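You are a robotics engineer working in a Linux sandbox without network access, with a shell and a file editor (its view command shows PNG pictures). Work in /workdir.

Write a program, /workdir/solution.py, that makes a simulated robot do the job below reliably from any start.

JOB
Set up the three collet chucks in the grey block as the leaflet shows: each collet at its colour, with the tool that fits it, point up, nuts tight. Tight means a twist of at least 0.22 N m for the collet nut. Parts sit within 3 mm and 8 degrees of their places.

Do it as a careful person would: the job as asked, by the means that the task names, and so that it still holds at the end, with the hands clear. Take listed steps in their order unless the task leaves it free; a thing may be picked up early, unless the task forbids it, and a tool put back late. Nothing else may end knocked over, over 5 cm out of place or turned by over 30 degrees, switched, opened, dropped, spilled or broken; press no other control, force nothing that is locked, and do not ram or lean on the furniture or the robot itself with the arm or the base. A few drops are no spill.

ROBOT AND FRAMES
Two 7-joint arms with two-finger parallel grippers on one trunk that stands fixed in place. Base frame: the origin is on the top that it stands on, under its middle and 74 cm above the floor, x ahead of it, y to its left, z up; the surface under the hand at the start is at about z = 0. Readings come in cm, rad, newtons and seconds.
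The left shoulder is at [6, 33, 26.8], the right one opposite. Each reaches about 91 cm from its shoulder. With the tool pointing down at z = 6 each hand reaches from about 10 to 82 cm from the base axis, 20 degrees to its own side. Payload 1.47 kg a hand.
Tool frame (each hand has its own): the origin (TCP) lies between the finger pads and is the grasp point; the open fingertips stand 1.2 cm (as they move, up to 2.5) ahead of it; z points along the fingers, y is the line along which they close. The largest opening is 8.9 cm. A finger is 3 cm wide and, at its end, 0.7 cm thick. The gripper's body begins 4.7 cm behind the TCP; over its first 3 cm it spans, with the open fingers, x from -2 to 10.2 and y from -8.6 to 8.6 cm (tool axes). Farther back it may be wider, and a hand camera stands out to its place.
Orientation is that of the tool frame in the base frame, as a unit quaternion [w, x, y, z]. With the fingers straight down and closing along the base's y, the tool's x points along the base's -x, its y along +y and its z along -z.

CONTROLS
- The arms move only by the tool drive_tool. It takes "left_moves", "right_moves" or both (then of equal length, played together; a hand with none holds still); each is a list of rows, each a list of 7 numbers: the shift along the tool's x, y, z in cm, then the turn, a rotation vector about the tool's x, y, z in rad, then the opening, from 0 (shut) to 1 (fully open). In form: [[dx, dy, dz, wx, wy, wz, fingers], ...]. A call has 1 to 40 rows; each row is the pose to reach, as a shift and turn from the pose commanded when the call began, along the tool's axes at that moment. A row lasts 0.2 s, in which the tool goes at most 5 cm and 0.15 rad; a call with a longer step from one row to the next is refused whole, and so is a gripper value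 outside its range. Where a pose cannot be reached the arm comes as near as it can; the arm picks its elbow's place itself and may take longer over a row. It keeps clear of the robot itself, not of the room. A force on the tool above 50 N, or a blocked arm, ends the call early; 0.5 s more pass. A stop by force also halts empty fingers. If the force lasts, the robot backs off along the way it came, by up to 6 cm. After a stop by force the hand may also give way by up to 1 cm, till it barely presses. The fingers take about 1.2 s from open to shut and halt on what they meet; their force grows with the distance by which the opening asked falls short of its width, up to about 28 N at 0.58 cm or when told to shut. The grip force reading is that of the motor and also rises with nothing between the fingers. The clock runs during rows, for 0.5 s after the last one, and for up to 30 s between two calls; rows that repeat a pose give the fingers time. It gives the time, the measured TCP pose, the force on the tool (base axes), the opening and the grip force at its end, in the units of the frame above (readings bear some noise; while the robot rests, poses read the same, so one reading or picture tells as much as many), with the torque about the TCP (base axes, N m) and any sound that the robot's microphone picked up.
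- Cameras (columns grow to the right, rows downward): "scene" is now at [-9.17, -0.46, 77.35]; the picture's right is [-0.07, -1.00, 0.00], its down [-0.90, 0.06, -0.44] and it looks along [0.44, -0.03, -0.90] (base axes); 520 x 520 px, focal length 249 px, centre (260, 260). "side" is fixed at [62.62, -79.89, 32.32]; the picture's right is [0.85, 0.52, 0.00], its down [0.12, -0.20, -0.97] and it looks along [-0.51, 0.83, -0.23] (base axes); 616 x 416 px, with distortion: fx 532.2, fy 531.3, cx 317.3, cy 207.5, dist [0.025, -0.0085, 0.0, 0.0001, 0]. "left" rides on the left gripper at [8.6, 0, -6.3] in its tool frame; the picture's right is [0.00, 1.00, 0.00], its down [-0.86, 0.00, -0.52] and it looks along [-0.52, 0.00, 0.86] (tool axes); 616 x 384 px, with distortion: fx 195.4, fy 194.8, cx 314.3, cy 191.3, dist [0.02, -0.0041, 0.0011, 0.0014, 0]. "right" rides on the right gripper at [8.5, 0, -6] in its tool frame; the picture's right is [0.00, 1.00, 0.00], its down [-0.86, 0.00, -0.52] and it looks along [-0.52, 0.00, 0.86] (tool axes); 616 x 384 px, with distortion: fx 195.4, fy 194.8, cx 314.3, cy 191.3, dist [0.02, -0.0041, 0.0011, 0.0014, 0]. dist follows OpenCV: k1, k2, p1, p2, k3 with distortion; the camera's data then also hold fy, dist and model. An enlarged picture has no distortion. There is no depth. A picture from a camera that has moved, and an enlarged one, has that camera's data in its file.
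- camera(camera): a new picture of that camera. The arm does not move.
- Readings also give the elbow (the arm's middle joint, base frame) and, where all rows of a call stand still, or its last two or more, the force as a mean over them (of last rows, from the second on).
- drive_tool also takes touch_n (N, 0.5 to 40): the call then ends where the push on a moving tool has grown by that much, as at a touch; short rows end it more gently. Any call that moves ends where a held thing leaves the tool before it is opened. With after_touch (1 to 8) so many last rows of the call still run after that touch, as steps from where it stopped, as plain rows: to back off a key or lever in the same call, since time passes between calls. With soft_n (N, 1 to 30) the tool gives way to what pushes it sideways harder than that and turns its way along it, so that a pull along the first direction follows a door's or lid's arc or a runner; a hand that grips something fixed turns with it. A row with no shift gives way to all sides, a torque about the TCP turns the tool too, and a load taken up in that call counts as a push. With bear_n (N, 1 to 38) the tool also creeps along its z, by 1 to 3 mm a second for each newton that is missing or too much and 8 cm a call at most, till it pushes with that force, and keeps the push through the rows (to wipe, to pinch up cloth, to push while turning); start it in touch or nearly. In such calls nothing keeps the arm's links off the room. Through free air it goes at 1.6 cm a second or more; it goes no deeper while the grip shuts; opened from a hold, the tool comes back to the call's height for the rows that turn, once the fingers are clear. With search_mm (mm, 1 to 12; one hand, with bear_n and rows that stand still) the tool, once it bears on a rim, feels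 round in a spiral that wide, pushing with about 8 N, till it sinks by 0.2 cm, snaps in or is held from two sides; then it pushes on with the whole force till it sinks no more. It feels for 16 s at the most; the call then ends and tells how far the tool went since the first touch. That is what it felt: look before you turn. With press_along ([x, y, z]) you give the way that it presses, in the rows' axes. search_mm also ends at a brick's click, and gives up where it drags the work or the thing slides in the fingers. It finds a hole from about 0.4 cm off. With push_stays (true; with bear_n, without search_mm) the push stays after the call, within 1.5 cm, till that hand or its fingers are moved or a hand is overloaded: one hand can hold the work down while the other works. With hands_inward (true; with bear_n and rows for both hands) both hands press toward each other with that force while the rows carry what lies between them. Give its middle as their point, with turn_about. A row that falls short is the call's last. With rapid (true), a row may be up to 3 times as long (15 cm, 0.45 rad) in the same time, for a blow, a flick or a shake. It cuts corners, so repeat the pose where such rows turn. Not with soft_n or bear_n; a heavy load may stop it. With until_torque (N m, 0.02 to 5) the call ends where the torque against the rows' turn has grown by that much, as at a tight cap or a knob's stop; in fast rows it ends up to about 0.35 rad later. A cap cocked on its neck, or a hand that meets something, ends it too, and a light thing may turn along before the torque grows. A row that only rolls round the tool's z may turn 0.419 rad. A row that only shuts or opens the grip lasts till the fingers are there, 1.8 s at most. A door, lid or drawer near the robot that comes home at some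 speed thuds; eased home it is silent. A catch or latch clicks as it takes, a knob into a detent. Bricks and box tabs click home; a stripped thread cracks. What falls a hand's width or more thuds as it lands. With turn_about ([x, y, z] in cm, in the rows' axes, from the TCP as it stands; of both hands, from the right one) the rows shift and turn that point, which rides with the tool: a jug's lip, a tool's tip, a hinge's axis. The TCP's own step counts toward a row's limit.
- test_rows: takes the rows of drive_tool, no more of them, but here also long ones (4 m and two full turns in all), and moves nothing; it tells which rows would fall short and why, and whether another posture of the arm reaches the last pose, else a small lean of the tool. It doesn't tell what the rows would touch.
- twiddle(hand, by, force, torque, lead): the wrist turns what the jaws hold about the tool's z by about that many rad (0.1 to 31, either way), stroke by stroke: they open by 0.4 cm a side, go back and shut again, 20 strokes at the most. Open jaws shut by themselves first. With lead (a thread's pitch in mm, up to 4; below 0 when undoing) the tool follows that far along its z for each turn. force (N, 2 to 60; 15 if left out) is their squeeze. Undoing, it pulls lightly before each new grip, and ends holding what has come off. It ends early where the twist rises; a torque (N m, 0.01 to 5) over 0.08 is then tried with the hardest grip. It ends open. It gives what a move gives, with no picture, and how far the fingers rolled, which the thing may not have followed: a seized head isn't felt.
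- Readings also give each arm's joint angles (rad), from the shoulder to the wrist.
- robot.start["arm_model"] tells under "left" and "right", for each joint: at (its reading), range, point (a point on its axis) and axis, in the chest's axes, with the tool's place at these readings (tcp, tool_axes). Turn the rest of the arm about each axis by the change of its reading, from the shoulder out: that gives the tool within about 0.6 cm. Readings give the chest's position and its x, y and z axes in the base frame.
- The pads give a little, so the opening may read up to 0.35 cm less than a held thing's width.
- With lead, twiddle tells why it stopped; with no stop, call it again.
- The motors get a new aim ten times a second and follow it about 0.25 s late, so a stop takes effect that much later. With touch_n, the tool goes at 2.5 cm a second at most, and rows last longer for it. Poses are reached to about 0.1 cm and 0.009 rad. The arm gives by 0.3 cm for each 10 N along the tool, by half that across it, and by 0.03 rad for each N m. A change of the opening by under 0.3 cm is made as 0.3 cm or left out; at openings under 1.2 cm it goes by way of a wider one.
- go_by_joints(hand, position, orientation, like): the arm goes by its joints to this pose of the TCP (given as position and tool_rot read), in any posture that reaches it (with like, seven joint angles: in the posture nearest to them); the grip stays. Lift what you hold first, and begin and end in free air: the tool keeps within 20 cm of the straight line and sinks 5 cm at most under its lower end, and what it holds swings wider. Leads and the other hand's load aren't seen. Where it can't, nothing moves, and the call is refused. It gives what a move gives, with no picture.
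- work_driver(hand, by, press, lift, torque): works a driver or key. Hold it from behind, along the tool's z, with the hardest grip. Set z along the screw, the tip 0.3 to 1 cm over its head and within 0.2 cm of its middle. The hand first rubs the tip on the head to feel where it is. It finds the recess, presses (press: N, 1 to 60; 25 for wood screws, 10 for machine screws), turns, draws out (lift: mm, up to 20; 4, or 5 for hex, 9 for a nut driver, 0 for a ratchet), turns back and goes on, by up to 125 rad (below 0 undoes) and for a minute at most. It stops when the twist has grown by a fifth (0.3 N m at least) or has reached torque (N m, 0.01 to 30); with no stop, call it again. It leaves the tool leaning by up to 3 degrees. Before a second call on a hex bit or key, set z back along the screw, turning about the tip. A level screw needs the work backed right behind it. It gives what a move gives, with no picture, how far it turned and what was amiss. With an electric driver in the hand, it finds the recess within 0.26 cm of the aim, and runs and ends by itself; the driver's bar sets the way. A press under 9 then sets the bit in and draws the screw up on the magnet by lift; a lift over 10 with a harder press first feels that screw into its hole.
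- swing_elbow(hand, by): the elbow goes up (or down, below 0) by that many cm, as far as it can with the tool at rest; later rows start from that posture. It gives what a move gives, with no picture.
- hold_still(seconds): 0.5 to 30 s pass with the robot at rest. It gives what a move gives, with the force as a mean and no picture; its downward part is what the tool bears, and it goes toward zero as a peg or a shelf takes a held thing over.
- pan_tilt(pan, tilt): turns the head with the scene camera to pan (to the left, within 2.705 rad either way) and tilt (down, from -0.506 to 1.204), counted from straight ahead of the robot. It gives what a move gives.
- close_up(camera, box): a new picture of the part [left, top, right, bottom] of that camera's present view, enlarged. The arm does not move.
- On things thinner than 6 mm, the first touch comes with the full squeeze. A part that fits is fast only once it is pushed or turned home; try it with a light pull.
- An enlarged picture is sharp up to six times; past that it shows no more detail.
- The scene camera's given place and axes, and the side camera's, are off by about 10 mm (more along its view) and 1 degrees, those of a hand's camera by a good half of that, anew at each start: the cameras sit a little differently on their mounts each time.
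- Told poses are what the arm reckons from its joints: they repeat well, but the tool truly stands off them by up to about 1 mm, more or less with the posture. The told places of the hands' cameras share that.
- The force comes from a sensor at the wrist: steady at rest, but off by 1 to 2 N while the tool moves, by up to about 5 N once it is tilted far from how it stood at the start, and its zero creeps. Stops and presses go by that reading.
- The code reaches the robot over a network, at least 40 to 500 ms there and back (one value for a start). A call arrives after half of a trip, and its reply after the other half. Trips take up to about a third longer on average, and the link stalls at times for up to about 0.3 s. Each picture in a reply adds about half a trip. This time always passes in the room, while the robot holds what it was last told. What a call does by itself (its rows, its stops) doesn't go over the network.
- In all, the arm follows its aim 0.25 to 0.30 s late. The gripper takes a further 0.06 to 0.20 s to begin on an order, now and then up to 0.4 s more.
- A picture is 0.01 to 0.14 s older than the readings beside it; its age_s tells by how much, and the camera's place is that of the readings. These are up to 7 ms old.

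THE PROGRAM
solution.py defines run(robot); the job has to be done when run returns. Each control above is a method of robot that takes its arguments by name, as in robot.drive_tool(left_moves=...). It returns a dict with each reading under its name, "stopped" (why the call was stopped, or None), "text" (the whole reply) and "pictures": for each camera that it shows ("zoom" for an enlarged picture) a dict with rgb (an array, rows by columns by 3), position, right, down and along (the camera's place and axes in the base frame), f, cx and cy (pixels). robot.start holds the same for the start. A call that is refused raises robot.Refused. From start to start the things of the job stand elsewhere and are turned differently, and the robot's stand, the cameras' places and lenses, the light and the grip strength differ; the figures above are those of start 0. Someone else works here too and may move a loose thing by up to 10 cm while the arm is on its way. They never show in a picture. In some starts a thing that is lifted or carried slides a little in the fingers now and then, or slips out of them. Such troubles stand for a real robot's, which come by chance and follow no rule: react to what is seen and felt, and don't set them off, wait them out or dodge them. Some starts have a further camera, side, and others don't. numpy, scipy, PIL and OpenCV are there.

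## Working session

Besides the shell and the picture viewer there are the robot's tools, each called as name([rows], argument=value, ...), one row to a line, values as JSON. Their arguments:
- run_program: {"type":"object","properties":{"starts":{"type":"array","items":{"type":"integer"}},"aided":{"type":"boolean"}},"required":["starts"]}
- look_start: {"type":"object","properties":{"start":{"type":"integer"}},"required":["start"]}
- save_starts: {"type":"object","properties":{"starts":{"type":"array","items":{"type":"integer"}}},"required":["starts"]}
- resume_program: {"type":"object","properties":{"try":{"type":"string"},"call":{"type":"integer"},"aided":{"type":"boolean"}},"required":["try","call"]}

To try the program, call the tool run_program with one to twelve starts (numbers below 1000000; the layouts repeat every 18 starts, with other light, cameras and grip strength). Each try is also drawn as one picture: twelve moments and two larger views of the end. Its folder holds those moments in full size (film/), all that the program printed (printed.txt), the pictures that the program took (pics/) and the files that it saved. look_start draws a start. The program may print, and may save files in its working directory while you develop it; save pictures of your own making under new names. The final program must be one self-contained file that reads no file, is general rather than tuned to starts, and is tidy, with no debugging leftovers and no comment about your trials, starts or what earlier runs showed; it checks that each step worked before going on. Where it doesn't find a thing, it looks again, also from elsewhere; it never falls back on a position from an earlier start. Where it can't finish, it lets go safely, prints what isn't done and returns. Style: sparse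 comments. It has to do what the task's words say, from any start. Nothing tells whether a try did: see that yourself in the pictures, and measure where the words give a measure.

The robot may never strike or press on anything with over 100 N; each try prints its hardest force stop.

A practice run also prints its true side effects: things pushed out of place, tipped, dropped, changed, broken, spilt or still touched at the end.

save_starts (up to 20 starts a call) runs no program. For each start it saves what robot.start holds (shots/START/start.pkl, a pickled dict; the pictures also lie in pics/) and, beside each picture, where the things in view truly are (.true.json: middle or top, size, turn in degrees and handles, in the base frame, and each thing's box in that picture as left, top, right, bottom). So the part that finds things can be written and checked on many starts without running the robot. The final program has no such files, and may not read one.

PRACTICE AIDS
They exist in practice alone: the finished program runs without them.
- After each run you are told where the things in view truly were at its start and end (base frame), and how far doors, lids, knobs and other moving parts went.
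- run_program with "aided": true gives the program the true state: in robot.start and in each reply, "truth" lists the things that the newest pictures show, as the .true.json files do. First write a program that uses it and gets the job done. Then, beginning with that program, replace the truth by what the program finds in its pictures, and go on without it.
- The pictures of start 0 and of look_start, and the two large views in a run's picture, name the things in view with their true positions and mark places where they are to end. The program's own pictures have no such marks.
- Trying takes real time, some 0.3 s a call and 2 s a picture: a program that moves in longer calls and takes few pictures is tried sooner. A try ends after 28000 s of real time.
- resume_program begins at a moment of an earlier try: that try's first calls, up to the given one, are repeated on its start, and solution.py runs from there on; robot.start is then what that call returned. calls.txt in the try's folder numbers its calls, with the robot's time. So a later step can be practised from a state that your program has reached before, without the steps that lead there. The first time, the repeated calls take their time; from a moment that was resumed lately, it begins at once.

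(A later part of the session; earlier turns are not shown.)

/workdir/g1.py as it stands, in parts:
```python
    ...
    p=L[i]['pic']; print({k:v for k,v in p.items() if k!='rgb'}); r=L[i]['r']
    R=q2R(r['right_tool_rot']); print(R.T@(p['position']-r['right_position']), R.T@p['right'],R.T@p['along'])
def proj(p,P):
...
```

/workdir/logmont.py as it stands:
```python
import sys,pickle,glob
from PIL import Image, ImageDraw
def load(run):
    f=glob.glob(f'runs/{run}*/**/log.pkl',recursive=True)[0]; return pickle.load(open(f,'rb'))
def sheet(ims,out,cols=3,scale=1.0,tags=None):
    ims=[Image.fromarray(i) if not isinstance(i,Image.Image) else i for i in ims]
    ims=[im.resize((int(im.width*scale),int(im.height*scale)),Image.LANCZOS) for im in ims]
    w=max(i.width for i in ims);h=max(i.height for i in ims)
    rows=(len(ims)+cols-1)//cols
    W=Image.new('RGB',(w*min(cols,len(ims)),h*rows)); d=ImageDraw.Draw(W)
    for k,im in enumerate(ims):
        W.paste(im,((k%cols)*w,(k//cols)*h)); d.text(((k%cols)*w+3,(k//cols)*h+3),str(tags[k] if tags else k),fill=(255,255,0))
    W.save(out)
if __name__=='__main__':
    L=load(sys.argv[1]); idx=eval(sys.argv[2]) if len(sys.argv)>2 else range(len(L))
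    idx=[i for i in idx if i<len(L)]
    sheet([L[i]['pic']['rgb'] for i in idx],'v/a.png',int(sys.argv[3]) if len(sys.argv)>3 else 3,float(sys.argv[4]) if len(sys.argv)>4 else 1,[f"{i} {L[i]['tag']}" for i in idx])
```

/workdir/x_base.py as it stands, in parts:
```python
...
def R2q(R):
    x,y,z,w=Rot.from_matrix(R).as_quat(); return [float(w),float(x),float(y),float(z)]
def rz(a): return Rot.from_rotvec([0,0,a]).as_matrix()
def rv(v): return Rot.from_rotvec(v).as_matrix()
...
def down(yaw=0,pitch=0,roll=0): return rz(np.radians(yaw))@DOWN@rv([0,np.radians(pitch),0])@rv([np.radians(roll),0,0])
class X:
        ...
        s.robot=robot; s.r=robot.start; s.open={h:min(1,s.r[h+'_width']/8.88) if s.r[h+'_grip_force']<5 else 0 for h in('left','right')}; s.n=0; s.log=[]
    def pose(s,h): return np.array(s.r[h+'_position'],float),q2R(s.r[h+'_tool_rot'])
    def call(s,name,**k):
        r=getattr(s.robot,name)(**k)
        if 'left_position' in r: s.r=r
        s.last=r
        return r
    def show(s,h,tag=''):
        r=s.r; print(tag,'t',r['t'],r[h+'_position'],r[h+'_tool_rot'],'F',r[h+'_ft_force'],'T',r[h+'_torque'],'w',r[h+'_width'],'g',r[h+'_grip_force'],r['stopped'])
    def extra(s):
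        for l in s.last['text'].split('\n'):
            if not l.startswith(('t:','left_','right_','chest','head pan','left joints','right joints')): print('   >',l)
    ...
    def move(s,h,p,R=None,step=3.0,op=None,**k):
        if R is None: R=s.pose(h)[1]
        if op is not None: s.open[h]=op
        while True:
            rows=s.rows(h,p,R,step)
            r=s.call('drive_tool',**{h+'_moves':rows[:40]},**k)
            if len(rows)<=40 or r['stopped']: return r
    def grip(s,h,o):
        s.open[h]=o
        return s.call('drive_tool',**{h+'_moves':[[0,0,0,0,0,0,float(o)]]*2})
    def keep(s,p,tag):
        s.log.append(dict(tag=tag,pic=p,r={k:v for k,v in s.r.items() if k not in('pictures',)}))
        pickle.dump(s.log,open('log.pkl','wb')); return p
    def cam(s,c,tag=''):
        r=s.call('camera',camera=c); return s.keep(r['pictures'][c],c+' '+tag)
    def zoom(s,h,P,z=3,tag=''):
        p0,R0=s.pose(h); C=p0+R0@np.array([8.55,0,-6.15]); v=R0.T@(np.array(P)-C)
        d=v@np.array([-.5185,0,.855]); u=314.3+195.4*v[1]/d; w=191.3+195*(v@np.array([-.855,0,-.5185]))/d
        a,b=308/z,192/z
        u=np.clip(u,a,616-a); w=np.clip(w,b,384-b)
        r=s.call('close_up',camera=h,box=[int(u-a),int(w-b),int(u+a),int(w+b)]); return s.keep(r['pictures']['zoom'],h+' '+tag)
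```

View /workdir/v/a.png

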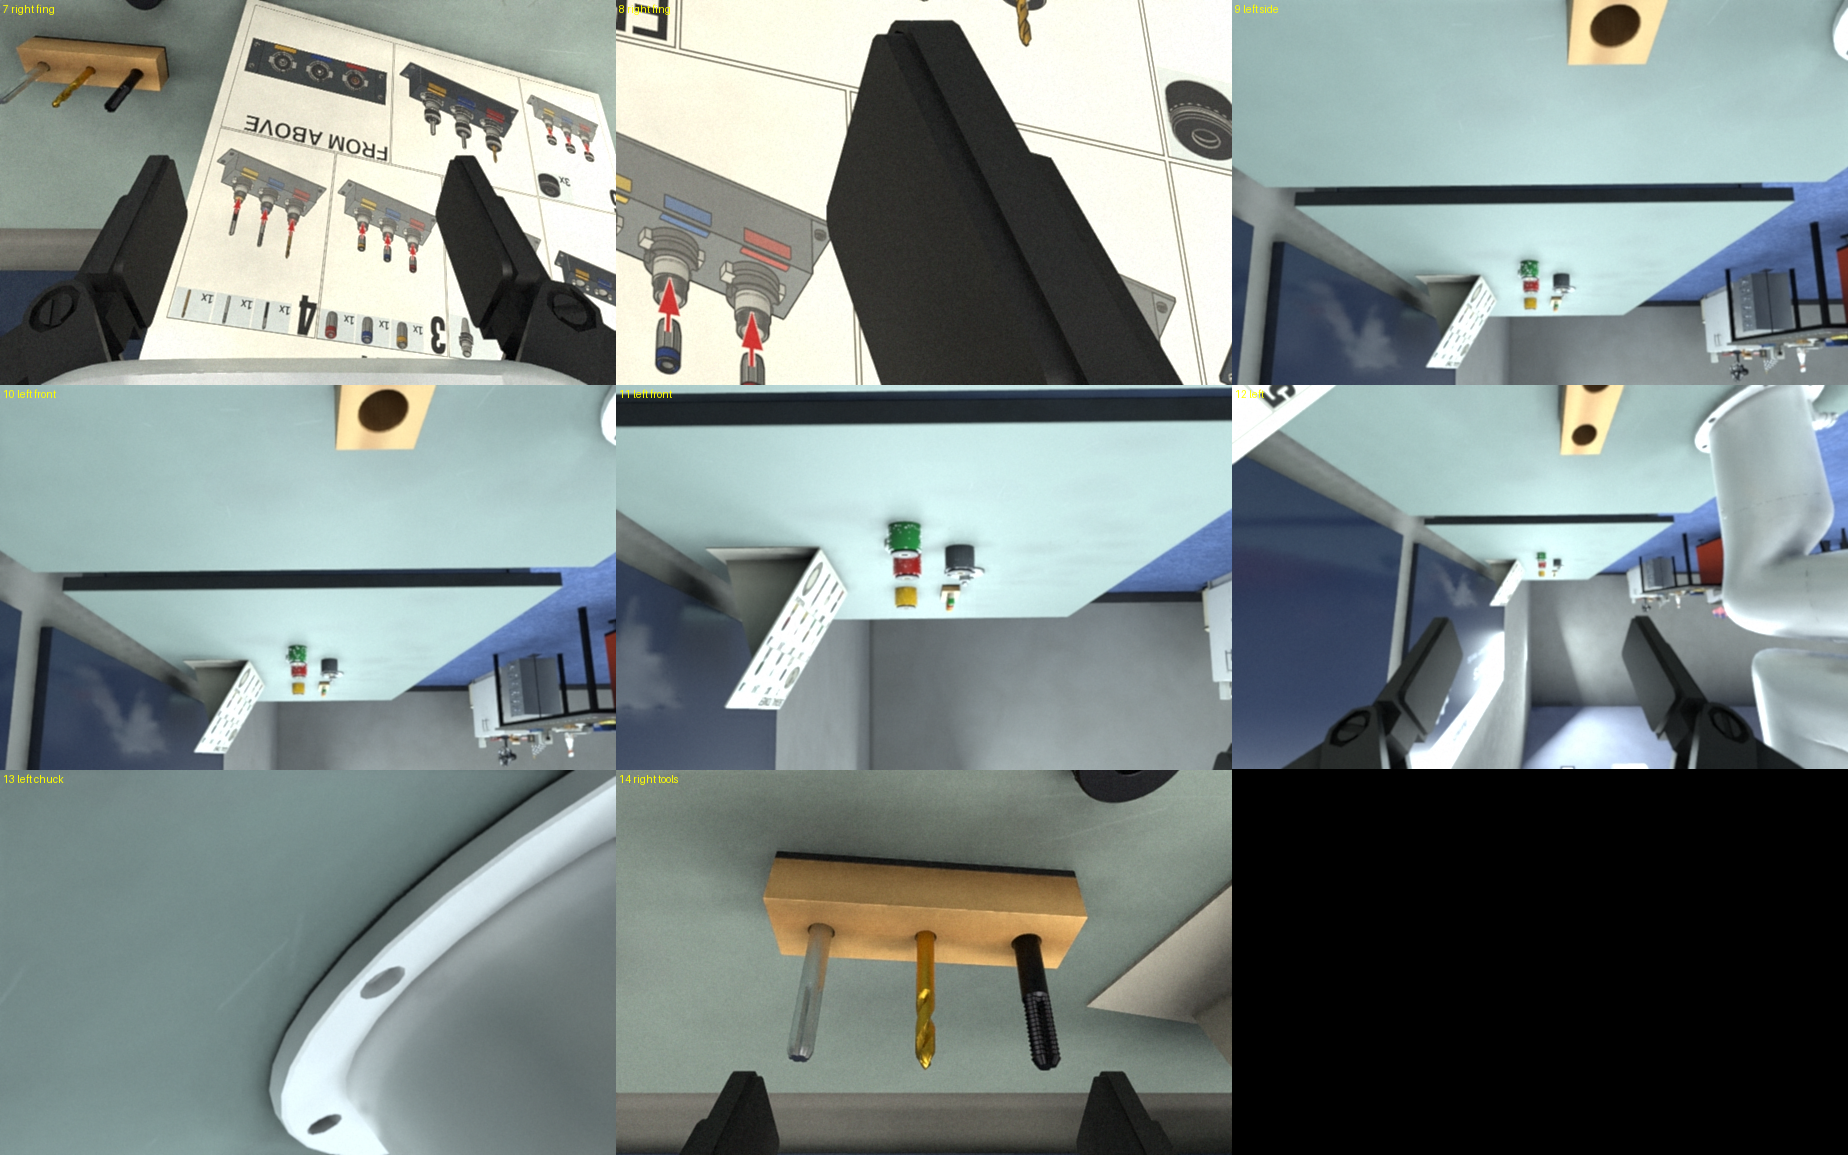

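```bash
cd /workdir; cat x_base.py - > solution.py <<'E'
def run(robot):
    x=X(robot); t0=time.time()
    x.move('right',[36,-10,22],down(0)); x.call('hold_still',seconds=0.5)
    x.move('left',[36,18,36],down(-90,-50)); x.call('hold_still',seconds=0.5); x.show('left')
    x.zoom('left',[36,-10,32],2,'side')
    x.move('right',[36,-10,22],down(90)); x.call('hold_still',seconds=0.5); x.show('right')
    x.zoom('left',[36,-10,32],2,'front')
    x.grip('right',0.3); x.call('hold_still',seconds=0.5); x.show('right')
    x.zoom('left',[36,-10,26],3.5,'front')
    x.cam('left')
    x.move('left',[36,25,30],down(-90));
    x.move('left',[26,30,16],down(-90,-30)); x.call('hold_still',seconds=0.5); x.show('left')
    x.zoom('left',[22,19.7,5],3,'chuck')
    x.move('left',[26,25,22],down(-90,0)); x.call('hold_still',seconds=0.5); x.show('left')
    x.zoom('left',[22,19.7,5],3,'chuck')
    x.move('left',[30.6,19.7,14],down(0,0)); x.call('hold_still',seconds=0.5); x.show('left')
    x.zoom('left',[22,19.7,7],3,'chuck')
    x.move('left',[36.6,10,14],down(0,20)); x.call('hold_still',seconds=0.5); x.show('left')
    x.zoom('left',[20.7,10.9,2],3,'chuck')
E
```

```text
(no output)
```

run_program(starts=[0], aided=true)

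```text
start 0: the program ran to its end; ended at 36 s after 25 calls; force stops 0; side effects: none; picture: runs/006_start0/film.png
truly, at the start (base frame, cm): collet chuck middle [14.3, 20.5, 4.8], turned -136.0 degrees; red collet middle [25.8, -27.0, 1.7], turned 135.0 degrees; gold drill middle [45.8, -33.1, 4.9], turned -95.0 degrees; collet chuck middle [22.0, 19.7, 4.8], turned 158.0 degrees; blue collet middle [19.3, -36.3, 1.7], turned 56.0 degrees; silver reamer middle [45.4, -37.9, 4.9], turned -95.0 degrees; collet chuck middle [20.7, 10.9, 2.2], turned 33.0 degrees; yellow collet middle [7.5, -14.3, 1.7], turned 96.0 degrees; black tap middle [46.2, -28.4, 4.9], turned -95.0 degrees; collet nut middle [17.9, -19.4, 1.0], turned 176.0 degrees; collet nut middle [37.6, -26.4, 1.0], turned 49.0 degrees; collet nut middle [28.3, -34.3, 1.0], turned -47.0 degrees; collet chuck leaflet middle [53.6, 1.2, 13.3], turned -106.0 degrees; chuck carrier block middle [30.5, 24.0, 2.7], turned -90.0 degrees; drill block middle [45.8, -33.1, 1.5], turned -95.0 degrees
truly, at the end (base frame, cm): collet chuck middle [14.3, 20.5, 4.8], turned -136.0 degrees; red collet middle [25.8, -27.0, 1.7], turned 135.0 degrees; gold drill middle [45.8, -33.1, 4.9], turned -95.0 degrees; collet chuck middle [22.0, 19.7, 4.8], turned 158.0 degrees; blue collet middle [19.3, -36.3, 1.7], turned 56.0 degrees; silver reamer middle [45.4, -37.9, 4.9], turned -95.0 degrees; collet chuck middle [20.7, 10.9, 2.2], turned 33.0 degrees; yellow collet middle [7.5, -14.3, 1.7], turned 96.0 degrees; black tap middle [46.2, -28.4, 4.9], turned -95.0 degrees; collet nut middle [17.9, -19.4, 1.0], turned 176.0 degrees; collet nut middle [37.6, -26.4, 1.0], turned 49.0 degrees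; collet nut middle [28.3, -34.3, 1.0], turned -47.0 degrees; chuck carrier block middle [30.5, 24.0, 2.7], turned -90.0 degrees; collet chuck leaflet middle [53.6, 1.2, 13.3], turned -106.0 degrees; drill block middle [45.8, -33.1, 1.5], turned -95.0 degrees
 t 7.7 [35.92, 19.5, 35.76] [0.262, 0.566, 0.736, -0.262] F [-0.1, 0.2, -0.3] T [-0.06, -0.01, 0.01] w 8.88 g 0.1 None
 t 13.6 [36.06, -10.06, 22.03] [0.0, -0.705, 0.71, 0.0] F [0.0, 0.1, 0.0] T [-0.01, -0.01, 0.0] w 8.88 g 0.1 None
 t 18.2 [36.05, -9.98, 21.91] [0.0, -0.705, 0.71, 0.0] F [0.1, 0.0, 0.1] T [0.0, 0.03, 0.0] w 2.67 g 0.1 None
 t 23.7 [33.62, 26.09, 26.76] [0.042, 0.705, 0.706, -0.042] F [0.1, 0.1, 0.0] T [-0.01, 0.01, 0.02] w 8.88 g 0.1 None
 t 27.0 [25.97, 25.01, 22.0] [0.001, 0.707, 0.707, -0.002] F [-0.1, 0.2, -0.3] T [-0.01, -0.03, 0.01] w 8.88 g 0.0 None
 t 32.1 [30.61, 19.7, 14.03] [-0.002, 0.002, 1.0, 0.002] F [0.0, 0.3, -0.1] T [-0.05, -0.01, 0.0] w 8.88 g 0.1 None
 t 35.4 [36.61, 9.98, 14.08] [-0.171, 0.0, 0.985, -0.001] F [0.0, 0.1, -0.1] T [-0.02, 0.01, 0.0] w 8.88 g 0.2 None
```

```bash
cd /workdir; python3 logmont.py 006 "range(0,15)" 3 1
```

```text
(no output)
```

View /workdir/v/a.png

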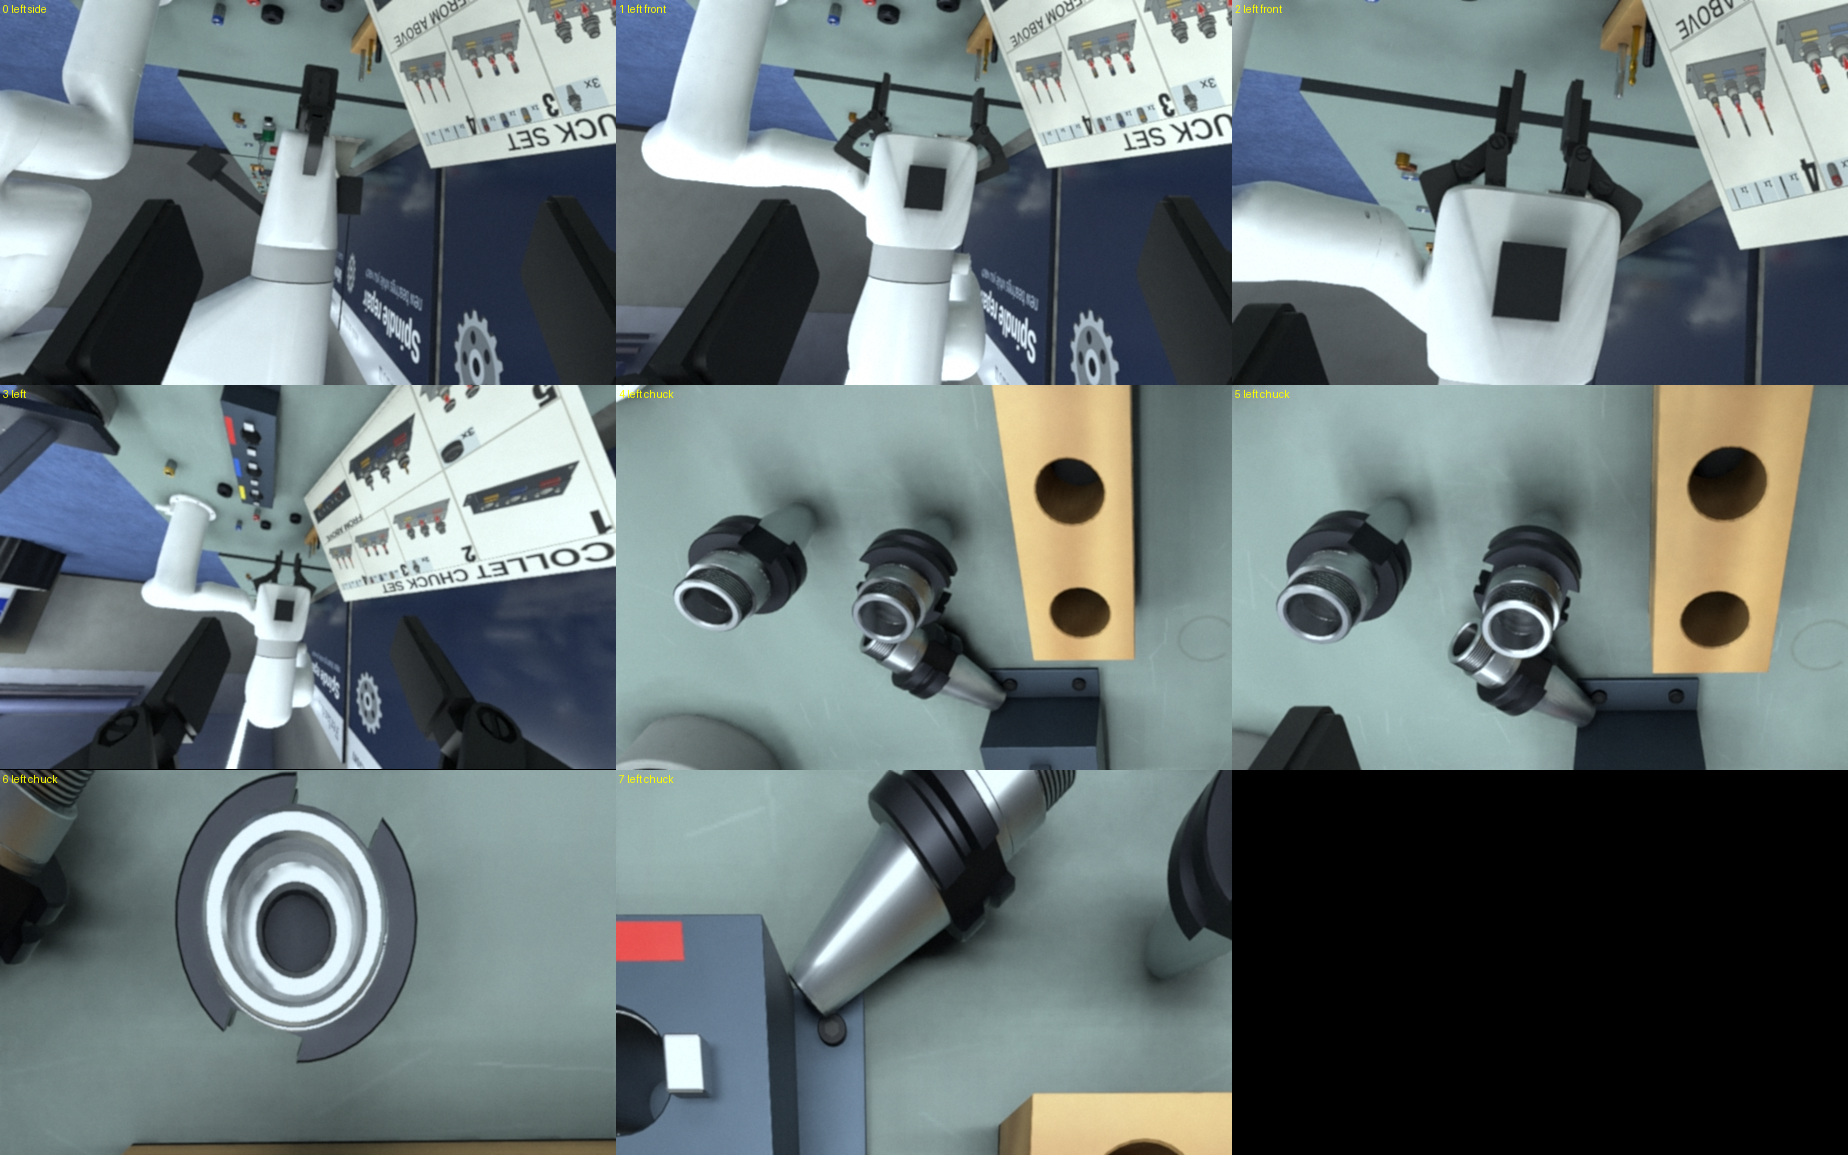

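```bash
cd /workdir; cat > g3.py <<'E'
import numpy as np, cv2, sys
from logmont import *
from x_base import *
from scipy.optimize import least_squares
from scipy.ndimage import gaussian_filter1d
L=load('005')[:7]
def cam(e,m,mode):
    p=e['pic']; A=np.array([p['right'],p['down'],p['along']]); A=Rot.from_matrix(A).as_matrix()
    if mode==0: C=np.array(p['position'])+A.T@m[:3]
    else: C=np.array(e['r']['right_position'])+A.T@(np.array([-0.1,-4.13,-9.58])+m[:3])
    return C,rv(m[3:6])@A,p['f']*(1+m[6]),np.array([p['cx'],p['cy']])
def proj(c,P):
    d=(P-c[0])@c[1].T; return c[3]+c[2]*d[:,:2]/d[:,2:]
def rect(u0,u1,v0,v1,z,n,m):
    P=[];T=[]
    for a,b,k in [((u0,v0),(u1,v0),n),((u1,v0),(u1,v1),m),((u1,v1),(u0,v1),n),((u0,v1),(u0,v0),m)]:
        a=np.array([*a,z]);b=np.array([*b,z])
        for t in np.linspace(.15,.85,k): P.append(a+(b-a)*t);T.append((b-a)/np.linalg.norm(b-a))
    return P,T
names='x y yaw z pitch lw lv0 lv1 hl v0 v1 k0 k1 kw kz'.split()
b0=np.array([27.5,-4.8,0,5.6,7,2.05,-3.3,-2.45,10.9,-3.5,3.5,1.7,2.6,0.66,0.7])
def model(b):
    x,y,yaw,z,pitch,lw,lv0,lv1,hl,v0,v1,k0,k1,kw,kz=b
    P=[];T=[];K=[]
    def add(r,k): P.extend(r[0]);T.extend(r[1]);K.extend([k]*len(r[0]))
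    for s in(-1,0,1):
        add(rect(lv0,lv1,s*pitch-lw,s*pitch+lw,z,4,12),0)
        add(rect(-kw,kw,s*pitch+k0,s*pitch+k1,z+kz,3,3),1);add(rect(-kw,kw,s*pitch-k1,s*pitch-k0,z+kz,3,3),1)
    add(rect(v0,v1,-hl,hl,z,10,30),2)
    R=rz(yaw); return np.array(P)@R.T+[x,y,0],np.array(T)@R.T,np.array(K)
def edges(img,uv,n,reach):
    t=np.arange(-reach-3,reach+3.01,.5); pts=(uv[:,None]+t[None,:,None]*n[:,None]-.5).astype('f4')
    col=cv2.remap(img,pts[...,0],pts[...,1],cv2.INTER_LINEAR)
    g=gaussian_filter1d(col,2,axis=1,order=1).mean(-1)
    g=np.where(abs(t)<=reach,g,0)
    return t,g
for mode in (0,1):
  m=np.zeros(7); b=b0.copy()
  for it,reach in enumerate((22,14,8,5,3,3,2)):
    obs=[]
    for e in L:
        c=cam(e,m,mode); P,T,K=model(b); uv=proj(c,P); d=proj(c,P+.01*T)-uv; d/=np.linalg.norm(d,axis=1)[:,None]; n=np.stack([d[:,1],-d[:,0]],1)
        cen=proj(c,np.array([[b[0],b[1],b[3]]])); 
        img=e['pic']['rgb'].astype('f4'); t,g=edges(img,uv,n,reach)
        sg=np.where(K==2,-1,1)[:,None]*g
        k=sg.argmax(1); i=np.arange(len(k)); k=np.clip(k,1,len(t)-2); a,bb,cc=sg[i,k-1],sg[i,k],sg[i,k+1]
        off=t[k]+.5*np.clip(.5*(a-cc)/(a-2*bb+cc-1e-6),-1,1)
        ok=(bb>2)&(uv>5).all(1)&(uv<[611,379]).all(1)
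        if it<2: ok&=K!=1
        obs.append((uv+off[:,None]*n,n,ok))
    def res(q):
        P,T,K=model(q[7:]); out=[]
        for e,(o,n,ok) in zip(L,obs): out.append(((proj(cam(e,q[:7],mode),P)-o)*n).sum(1)[ok])
        w=np.r_[[.3]*3,[10]*3,1e4 if it<4 else float(sys.argv[1]),[.1]*4,[30 if it<3 else .1]*11]
        return np.concatenate(out+[(q-np.r_[np.zeros(7),b0])*w])
    s=least_squares(res,np.r_[m,b],loss='cauchy',f_scale=max(.5,reach/5)); m,b=s.x[:7],s.x[7:]
  print(mode,'rms',np.median(abs(s.fun))*1.48,m*[1,1,1,57.3,57.3,57.3,100]); print(dict(zip(names,b.round(3).tolist())))
  P,T,K=model(b)
  for e,(o,n,ok) in zip(L,obs):
      f=lambda d:((proj(cam(e,m,mode),P+d)-o)*n).sum(1)[ok]
      s=least_squares(f,np.zeros(3),loss='cauchy',f_scale=.5); print('   shift',s.x,np.median(abs(s.fun))*1.48)
ims=[]
for e in L:
    im=e['pic']['rgb'].copy()
    for u in proj(cam(e,m,mode),P): cv2.circle(im,(int(u[0]),int(u[1])),1,(0,255,0),-1)
    ims.append(im)
sheet(ims[:6],'v/a.png')
E
python3 g3.py 1e4; python3 g3.py 1 | grep -v shift
```

```text
0 rms 0.3810903576917858 [-0.141 -0.332 -1.686 -0.054 -0.159  0.309 -0.   ]
{'x': 26.99, 'y': -5.067, 'yaw': 0.007, 'z': 5.346, 'pitch': 7.519, 'lw': 2.234, 'lv0': -3.618, 'lv1': -2.65, 'hl': 11.797, 'v0': -3.823, 'v1': 3.834, 'k0': 1.774, 'k1': 2.728, 'kw': 0.672, 'kz': 0.808}
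   shift [ 0.01   0.001 -0.018] 0.42397944965108664
   shift [-0.004 -0.015 -0.006] 0.3926512675676688
   shift [ 0.005 -0.009 -0.009] 0.3241546633955023
   shift [-0.006  0.018  0.036] 0.25199599816844165
   shift [ 0.011 -0.011  0.018] 0.4215537331568927
   shift [-0.001  0.005  0.022] 0.23073163562598045
   shift [ 0.024  0.005 -0.027] 0.511877852149546
1 rms 0.4041721547492367 [ 0.027 -0.363 -1.59  -0.022 -0.04   0.189 -0.   ]
{'x': 26.98, 'y': -4.947, 'yaw': 0.005, 'z': 5.358, 'pitch': 7.498, 'lw': 2.229, 'lv0': -3.612, 'lv1': -2.645, 'hl': 11.768, 'v0': -3.814, 'v1': 3.83, 'k0': 1.768, 'k1': 2.719, 'kw': 0.671, 'kz': 0.824}
   shift [-0.006  0.014 -0.033] 0.4681806286090347
   shift [ 0.    -0.023  0.01 ] 0.4202738896418862
   shift [ 0.01  -0.012  0.015] 0.3308601110492433
   shift [-0.002  0.008  0.012] 0.24758210710443682
   shift [ 0.01  -0.003  0.041] 0.43497324832748013
   shift [0.002 0.015 0.034] 0.22329551246453117
   shift [ 0.042 -0.005 -0.028] 0.5782565456159372
0 rms 0.3898704342308908 [-0.135 -0.325 -1.705 -0.001 -0.129  0.212 -0.746]
{'x': 26.984, 'y': -5.067, 'yaw': 0.006, 'z': 5.338, 'pitch': 7.575, 'lw': 2.25, 'lv0': -3.651, 'lv1': -2.671, 'hl': 11.901, 'v0': -3.855, 'v1': 3.867, 'k0': 1.787, 'k1': 2.748, 'kw': 0.677, 'kz': 0.826}
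1 rms 0.4197176537555008 [ 0.029 -0.352 -1.617  0.022 -0.026  0.135 -0.664]
{'x': 26.975, 'y': -4.946, 'yaw': 0.004, 'z': 5.359, 'pitch': 7.549, 'lw': 2.243, 'lv0': -3.639, 'lv1': -2.665, 'hl': 11.861, 'v0': -3.841, 'v1': 3.861, 'k0': 1.779, 'k1': 2.738, 'kw': 0.676, 'kz': 0.835}
```

```bash
cd /workdir
cat x_base.py - > solution.py <<'E'
def run(robot):
    x=X(robot); h='right'
    x.move(h,[34,-20,25],down(-50))
    r=x.call('go_by_joints',hand=h,position=[34,-20,25],orientation=R2q(down(-60)),like=[0.43,-0.5,0,2.2,0,1.4,-1.7]); x.show(h); x.extra(); print(r['right_joint angles'])
    p,R=np.array([34,-20,25.]),down(-60)
    rng=np.random.default_rng(0)
    def err(tag):
        pm,Rm=x.pose(h); print(tag,x.r['t'],pm-p,Rot.from_matrix(Rm@R.T).as_rotvec())
    err('gbj')
    for k in range(14):
        s=[3,3,3,3,.3,.3,.3,.3,.1,.1,.1,.04,.04,.04][k]
        d=rng.normal(size=3)*s*.5; w=rng.normal(size=3)*0.01*s
        x.call('drive_tool',right_moves=[[*map(float,d*f),*map(float,w*f),1.0] for f in (.5,1,1)])
        p=p+R@d; R=R@rv(w); err(str(d))
    for pos,yaw,like in [([34,-20,25],-150,[0.43,-0.5,0,2.2,0,1.4,-0.1]),([34,-20,25],120,[0.43,-0.5,0,2.2,0,1.4,1.5]),([20,-65,25],-150,[-1.15,-0.4,0,2.1,0,1.4,-1.6]),([20,-65,25],-150,[-0.4,-0.5,-0.7,2.1,-0.3,1.4,-1.6]),([40,-5,22],-60,[0.69,-0.1,0,2.0,0,1.2,-1.4])]:
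        t=time.time()
        try:
            r=x.call('go_by_joints',hand=h,position=pos,orientation=R2q(down(yaw)),like=like); x.show(h); x.extra(); print(r['right_joint angles'],r['right_elbow'],time.time()-t)
        except robot.Refused as e: print('refused',e)
    for b in ([0,0,616,384],[0,0,400,384],[100,100,140,125]):
        r=x.call('close_up',camera=h,box=b); print(r['text'],{k:v for k,v in r['pictures']['zoom'].items() if k in('f','cx','cy','fy','dist')},r['pictures']['zoom']['rgb'].shape); x.keep(r['pictures']['zoom'],'z')
    x.move(h,[25,-22,22],down(-170,-30)); x.show(h); x.zoom(h,[0,0,12],1.3)
E
```

```text
(no output)
```

run_program(starts=[0], aided=true)

```text
start 0: the program ran to its end; ended at 44 s after 26 calls; force stops 0; side effects: none; picture: runs/007_start0/film.png
truly, at the start (base frame, cm): collet chuck middle [14.3, 20.5, 4.8], turned -136.0 degrees; red collet middle [25.8, -27.0, 1.7], turned 135.0 degrees; gold drill middle [45.8, -33.1, 4.9], turned -95.0 degrees; collet chuck middle [22.0, 19.7, 4.8], turned 158.0 degrees; blue collet middle [19.3, -36.3, 1.7], turned 56.0 degrees; silver reamer middle [45.4, -37.9, 4.9], turned -95.0 degrees; collet chuck middle [20.7, 10.9, 2.2], turned 33.0 degrees; yellow collet middle [7.5, -14.3, 1.7], turned 96.0 degrees; black tap middle [46.2, -28.4, 4.9], turned -95.0 degrees; collet nut middle [17.9, -19.4, 1.0], turned 176.0 degrees; collet nut middle [37.6, -26.4, 1.0], turned 49.0 degrees; collet nut middle [28.3, -34.3, 1.0], turned -47.0 degrees; collet chuck leaflet middle [53.6, 1.2, 13.3], turned -106.0 degrees; chuck carrier block middle [30.5, 24.0, 2.7], turned -90.0 degrees; drill block middle [45.8, -33.1, 1.5], turned -95.0 degrees
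truly, at the end (base frame, cm): collet chuck middle [14.3, 20.5, 4.8], turned -136.0 degrees; red collet middle [25.8, -27.0, 1.7], turned 135.0 degrees; gold drill middle [45.8, -33.1, 4.9], turned -95.0 degrees; collet chuck middle [22.0, 19.7, 4.8], turned 158.0 degrees; blue collet middle [19.3, -36.3, 1.7], turned 56.0 degrees; silver reamer middle [45.4, -37.9, 4.9], turned -95.0 degrees; collet chuck middle [20.7, 10.9, 2.2], turned 33.0 degrees; yellow collet middle [7.5, -14.3, 1.7], turned 96.0 degrees; black tap middle [46.2, -28.4, 4.9], turned -95.0 degrees; collet nut middle [17.9, -19.4, 1.0], turned 176.0 degrees; collet nut middle [37.6, -26.4, 1.0], turned 49.0 degrees; collet nut middle [28.3, -34.3, 1.0], turned -47.0 degrees; drill block middle [45.8, -33.1, 1.5], turned -95.0 degrees; chuck carrier block middle [30.5, 24.0, 2.7], turned -90.0 degrees; collet chuck leaflet middle [54.5, 18.2, 13.3], turned -106.0 degrees
3 -0.002 -0.   ]
[ 0.189 -0.198  0.961] 4.9 [-0.004 -0.014  0.041] [ 0.001 -0.005  0.001]
[ 1.956  1.421 -1.056] 6.3 [-0.007  0.078  0.021] [-0.003  0.004  0.002]
[-3.488 -0.328 -1.869] 7.8 [-0.018 -0.076  0.005] [-0.001  0.004 -0.001]
[ 0.617  1.564 -0.193] 9.2 [-0.04   0.026 -0.014] [-0.    -0.     0.003]
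[ 0.136  0.014 -0.112] 10.6 [ 0.029 -0.005 -0.026] [-0.     0.003  0.003]
[-0.151 -0.031 -0.024] 12.1 [-0.036  0.041 -0.06 ] [-0.     0.001  0.004]
[-0.098 -0.019  0.118] 13.5 [-0.062  0.043  0.071] [ 0.005 -0.001  0.001]
[0.202 0.117 0.04 ] 14.9 [-0.01   0.012 -0.006] [-0.001 -0.001 -0.002]
[0.09  0.066 0.018] 16.4 [-0.015  0.013  0.017] [-0.002 -0.    -0.002]
[-0.064  0.02   0.021] 17.8 [0.016 0.031 0.034] [-0.    -0.    -0.002]
[-0.022 -0.058  0.087] 19.2 [-0.047 -0.007 -0.01 ] [-0.001  0.    -0.003]
[0.032 0.026 0.013] 20.6 [-0.046  0.063  0.014] [-0.001  0.001 -0.002]
[ 0.02  -0.012  0.036] 22.1 [-0.028  0.053  0.052] [-0.001  0.001 -0.002]
[0.001 0.04  0.004] 23.5 [ 0.047  0.004 -0.055] [-0.001  0.002 -0.002]
 t 26.2 [34.01, -19.99, 25.01] [0.001, 0.966, 0.257, -0.001] F [0.2, 0.0, 0.3] T [0.01, 0.01, 0.0] w 8.88 g 0.0 None
[0.648, -0.583, -0.176, 2.496, -0.105, 1.225, 0.016] [-2.91, -40.89, 54.1] 1.2222316265106201
 t 28.7 [33.99, -20.02, 24.94] [-0.001, 0.865, -0.501, 0.0] F [0.0, 0.0, 0.0] T [0.0, 0.0, 0.01] w 8.88 g 0.0 None
[0.168, -0.592, 0.222, 2.499, 0.133, 1.225, 1.358] [-6.09, -33.9, 54.0] 1.0074362754821777
 t 33.1 [19.98, -65.04, 25.06] [-0.001, 0.966, 0.258, 0.001] F [-0.3, 0.1, 0.0] T [-0.01, -0.06, 0.0] w 8.88 g 0.2 None
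[-0.935, -0.431, -0.197, 2.384, -0.084, 1.183, -1.604] [0.71, -27.5, 55.6] 1.8223612308502197
 t 34.7 [19.95, -65.01, 25.01] [0.001, 0.966, 0.258, 0.0] F [0.1, 0.0, 0.0] T [0.0, 0.01, 0.0] w 8.88 g 0.1 None
[-0.394, -0.548, -0.646, 2.377, -0.34, 1.236, -1.372] [-6.01, -31.39, 54.0] 0.6992781162261963
 t 37.7 [40.09, -5.12, 22.05] [0.001, 0.502, 0.865, 0.001] F [-0.1, 0.0, 0.1] T [0.0, -0.01, 0.0] w 8.88 g 0.1 None
[0.627, -0.089, 0.058, 2.162, 0.005, 1.066, -1.408] [7.9, -31.2, 56.5] 1.487795352935791
1.01 times; it has an f, cx and cy of its own {'f': 198.0, 'cx': 315.7, 'cy': 192.6} (385, 616, 3)
1.01 times; it has an f, cx and cy of its own {'f': 198.2, 'cx': 316.0, 'cy': 192.8} (385, 616, 3)
15.51 times; it has an f, cx and cy of its own {'f': 3029.7, 'cx': 3284.1, 'cy': 1405.3} (385, 616, 3)
 t 43.8 [24.99, -21.98, 22.0] [0.025, 0.962, 0.087, -0.258] F [-0.4, -0.5, 0.0] T [0.08, -0.05, -0.02] w 8.88 g 0.2 None
```

```bash
cd /workdir; cat runs/007*/printed.txt | head -20; python3 logmont.py 007 "[0,3]" 2 1; python3 -c "
import pickle
for s in range(18):
    d=pickle.load(open(f'shots/{s}/start.pkl','rb')); print(s,[(c,round(p['f']),p['rgb'].shape[:2],'dist' in p) for c,p in d['pictures'].items()])
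" | head -8
```

```text
 t 3.5 [33.96, -20.02, 24.95] [0.0, 0.5, 0.866, 0.002] F [-0.1, -0.1, 0.1] T [0.0, -0.02, 0.01] w 8.88 g 0.0 None
[0.702, -0.595, -0.223, 2.501, -0.131, 1.223, -1.534]
gbj 3.5 [-0.04 -0.02 -0.05] [ 0.003 -0.002 -0.   ]
[ 0.189 -0.198  0.961] 4.9 [-0.004 -0.014  0.041] [ 0.001 -0.005  0.001]
[ 1.956  1.421 -1.056] 6.3 [-0.007  0.078  0.021] [-0.003  0.004  0.002]
[-3.488 -0.328 -1.869] 7.8 [-0.018 -0.076  0.005] [-0.001  0.004 -0.001]
[ 0.617  1.564 -0.193] 9.2 [-0.04   0.026 -0.014] [-0.    -0.     0.003]
[ 0.136  0.014 -0.112] 10.6 [ 0.029 -0.005 -0.026] [-0.     0.003  0.003]
[-0.151 -0.031 -0.024] 12.1 [-0.036  0.041 -0.06 ] [-0.     0.001  0.004]
[-0.098 -0.019  0.118] 13.5 [-0.062  0.043  0.071] [ 0.005 -0.001  0.001]
[0.202 0.117 0.04 ] 14.9 [-0.01   0.012 -0.006] [-0.001 -0.001 -0.002]
[0.09  0.066 0.018] 16.4 [-0.015  0.013  0.017] [-0.002 -0.    -0.002]
[-0.064  0.02   0.021] 17.8 [0.016 0.031 0.034] [-0.    -0.    -0.002]
[-0.022 -0.058  0.087] 19.2 [-0.047 -0.007 -0.01 ] [-0.001  0.    -0.003]
[0.032 0.026 0.013] 20.6 [-0.046  0.063  0.014] [-0.001  0.001 -0.002]
[ 0.02  -0.012  0.036] 22.1 [-0.028  0.053  0.052] [-0.001  0.001 -0.002]
[0.001 0.04  0.004] 23.5 [ 0.047  0.004 -0.055] [-0.001  0.002 -0.002]
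 t 26.2 [34.01, -19.99, 25.01] [0.001, 0.966, 0.257, -0.001] F [0.2, 0.0, 0.3] T [0.01, 0.01, 0.0] w 8.88 g 0.0 None
[0.648, -0.583, -0.176, 2.496, -0.105, 1.225, 0.016] [-2.91, -40.89, 54.1] 1.2222316265106201
 t 28.7 [33.99, -20.02, 24.94] [-0.001, 0.865, -0.501, 0.0] F [0.0, 0.0, 0.0] T [0.0, 0.0, 0.01] w 8.88 g 0.0 None
0 [('scene', 249, (520, 520), False), ('right', 195, (384, 616), True), ('left', 195, (384, 616), True), ('side', 532, (416, 616), True)]
1 [('scene', 245, (520, 520), False), ('right', 195, (384, 616), True), ('left', 195, (384, 616), True), ('side', 491, (416, 616), True)]
2 [('scene', 203, (520, 520), False), ('right', 195, (384, 616), True), ('left', 195, (384, 616), True), ('side', 518, (416, 616), True)]
3 [('scene', 261, (520, 520), False), ('right', 195, (384, 616), True), ('left', 195, (384, 616), True), ('side', 519, (416, 616), True)]
4 [('scene', 209, (520, 520), False), ('right', 195, (384, 616), True), ('left', 195, (384, 616), True), ('side', 568, (416, 616), True)]
5 [('scene', 212, (520, 520), False), ('right', 195, (384, 616), True), ('left', 195, (384, 616), True), ('side', 482, (416, 616), True)]
6 [('scene', 254, (520, 520), False), ('right', 195, (384, 616), True), ('left', 195, (384, 616), True), ('side', 568, (416, 616), True)]
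7 [('scene', 228, (520, 520), False), ('right', 195, (384, 616), True), ('left', 195, (384, 616), True), ('side', 567, (416, 616), True)]
```

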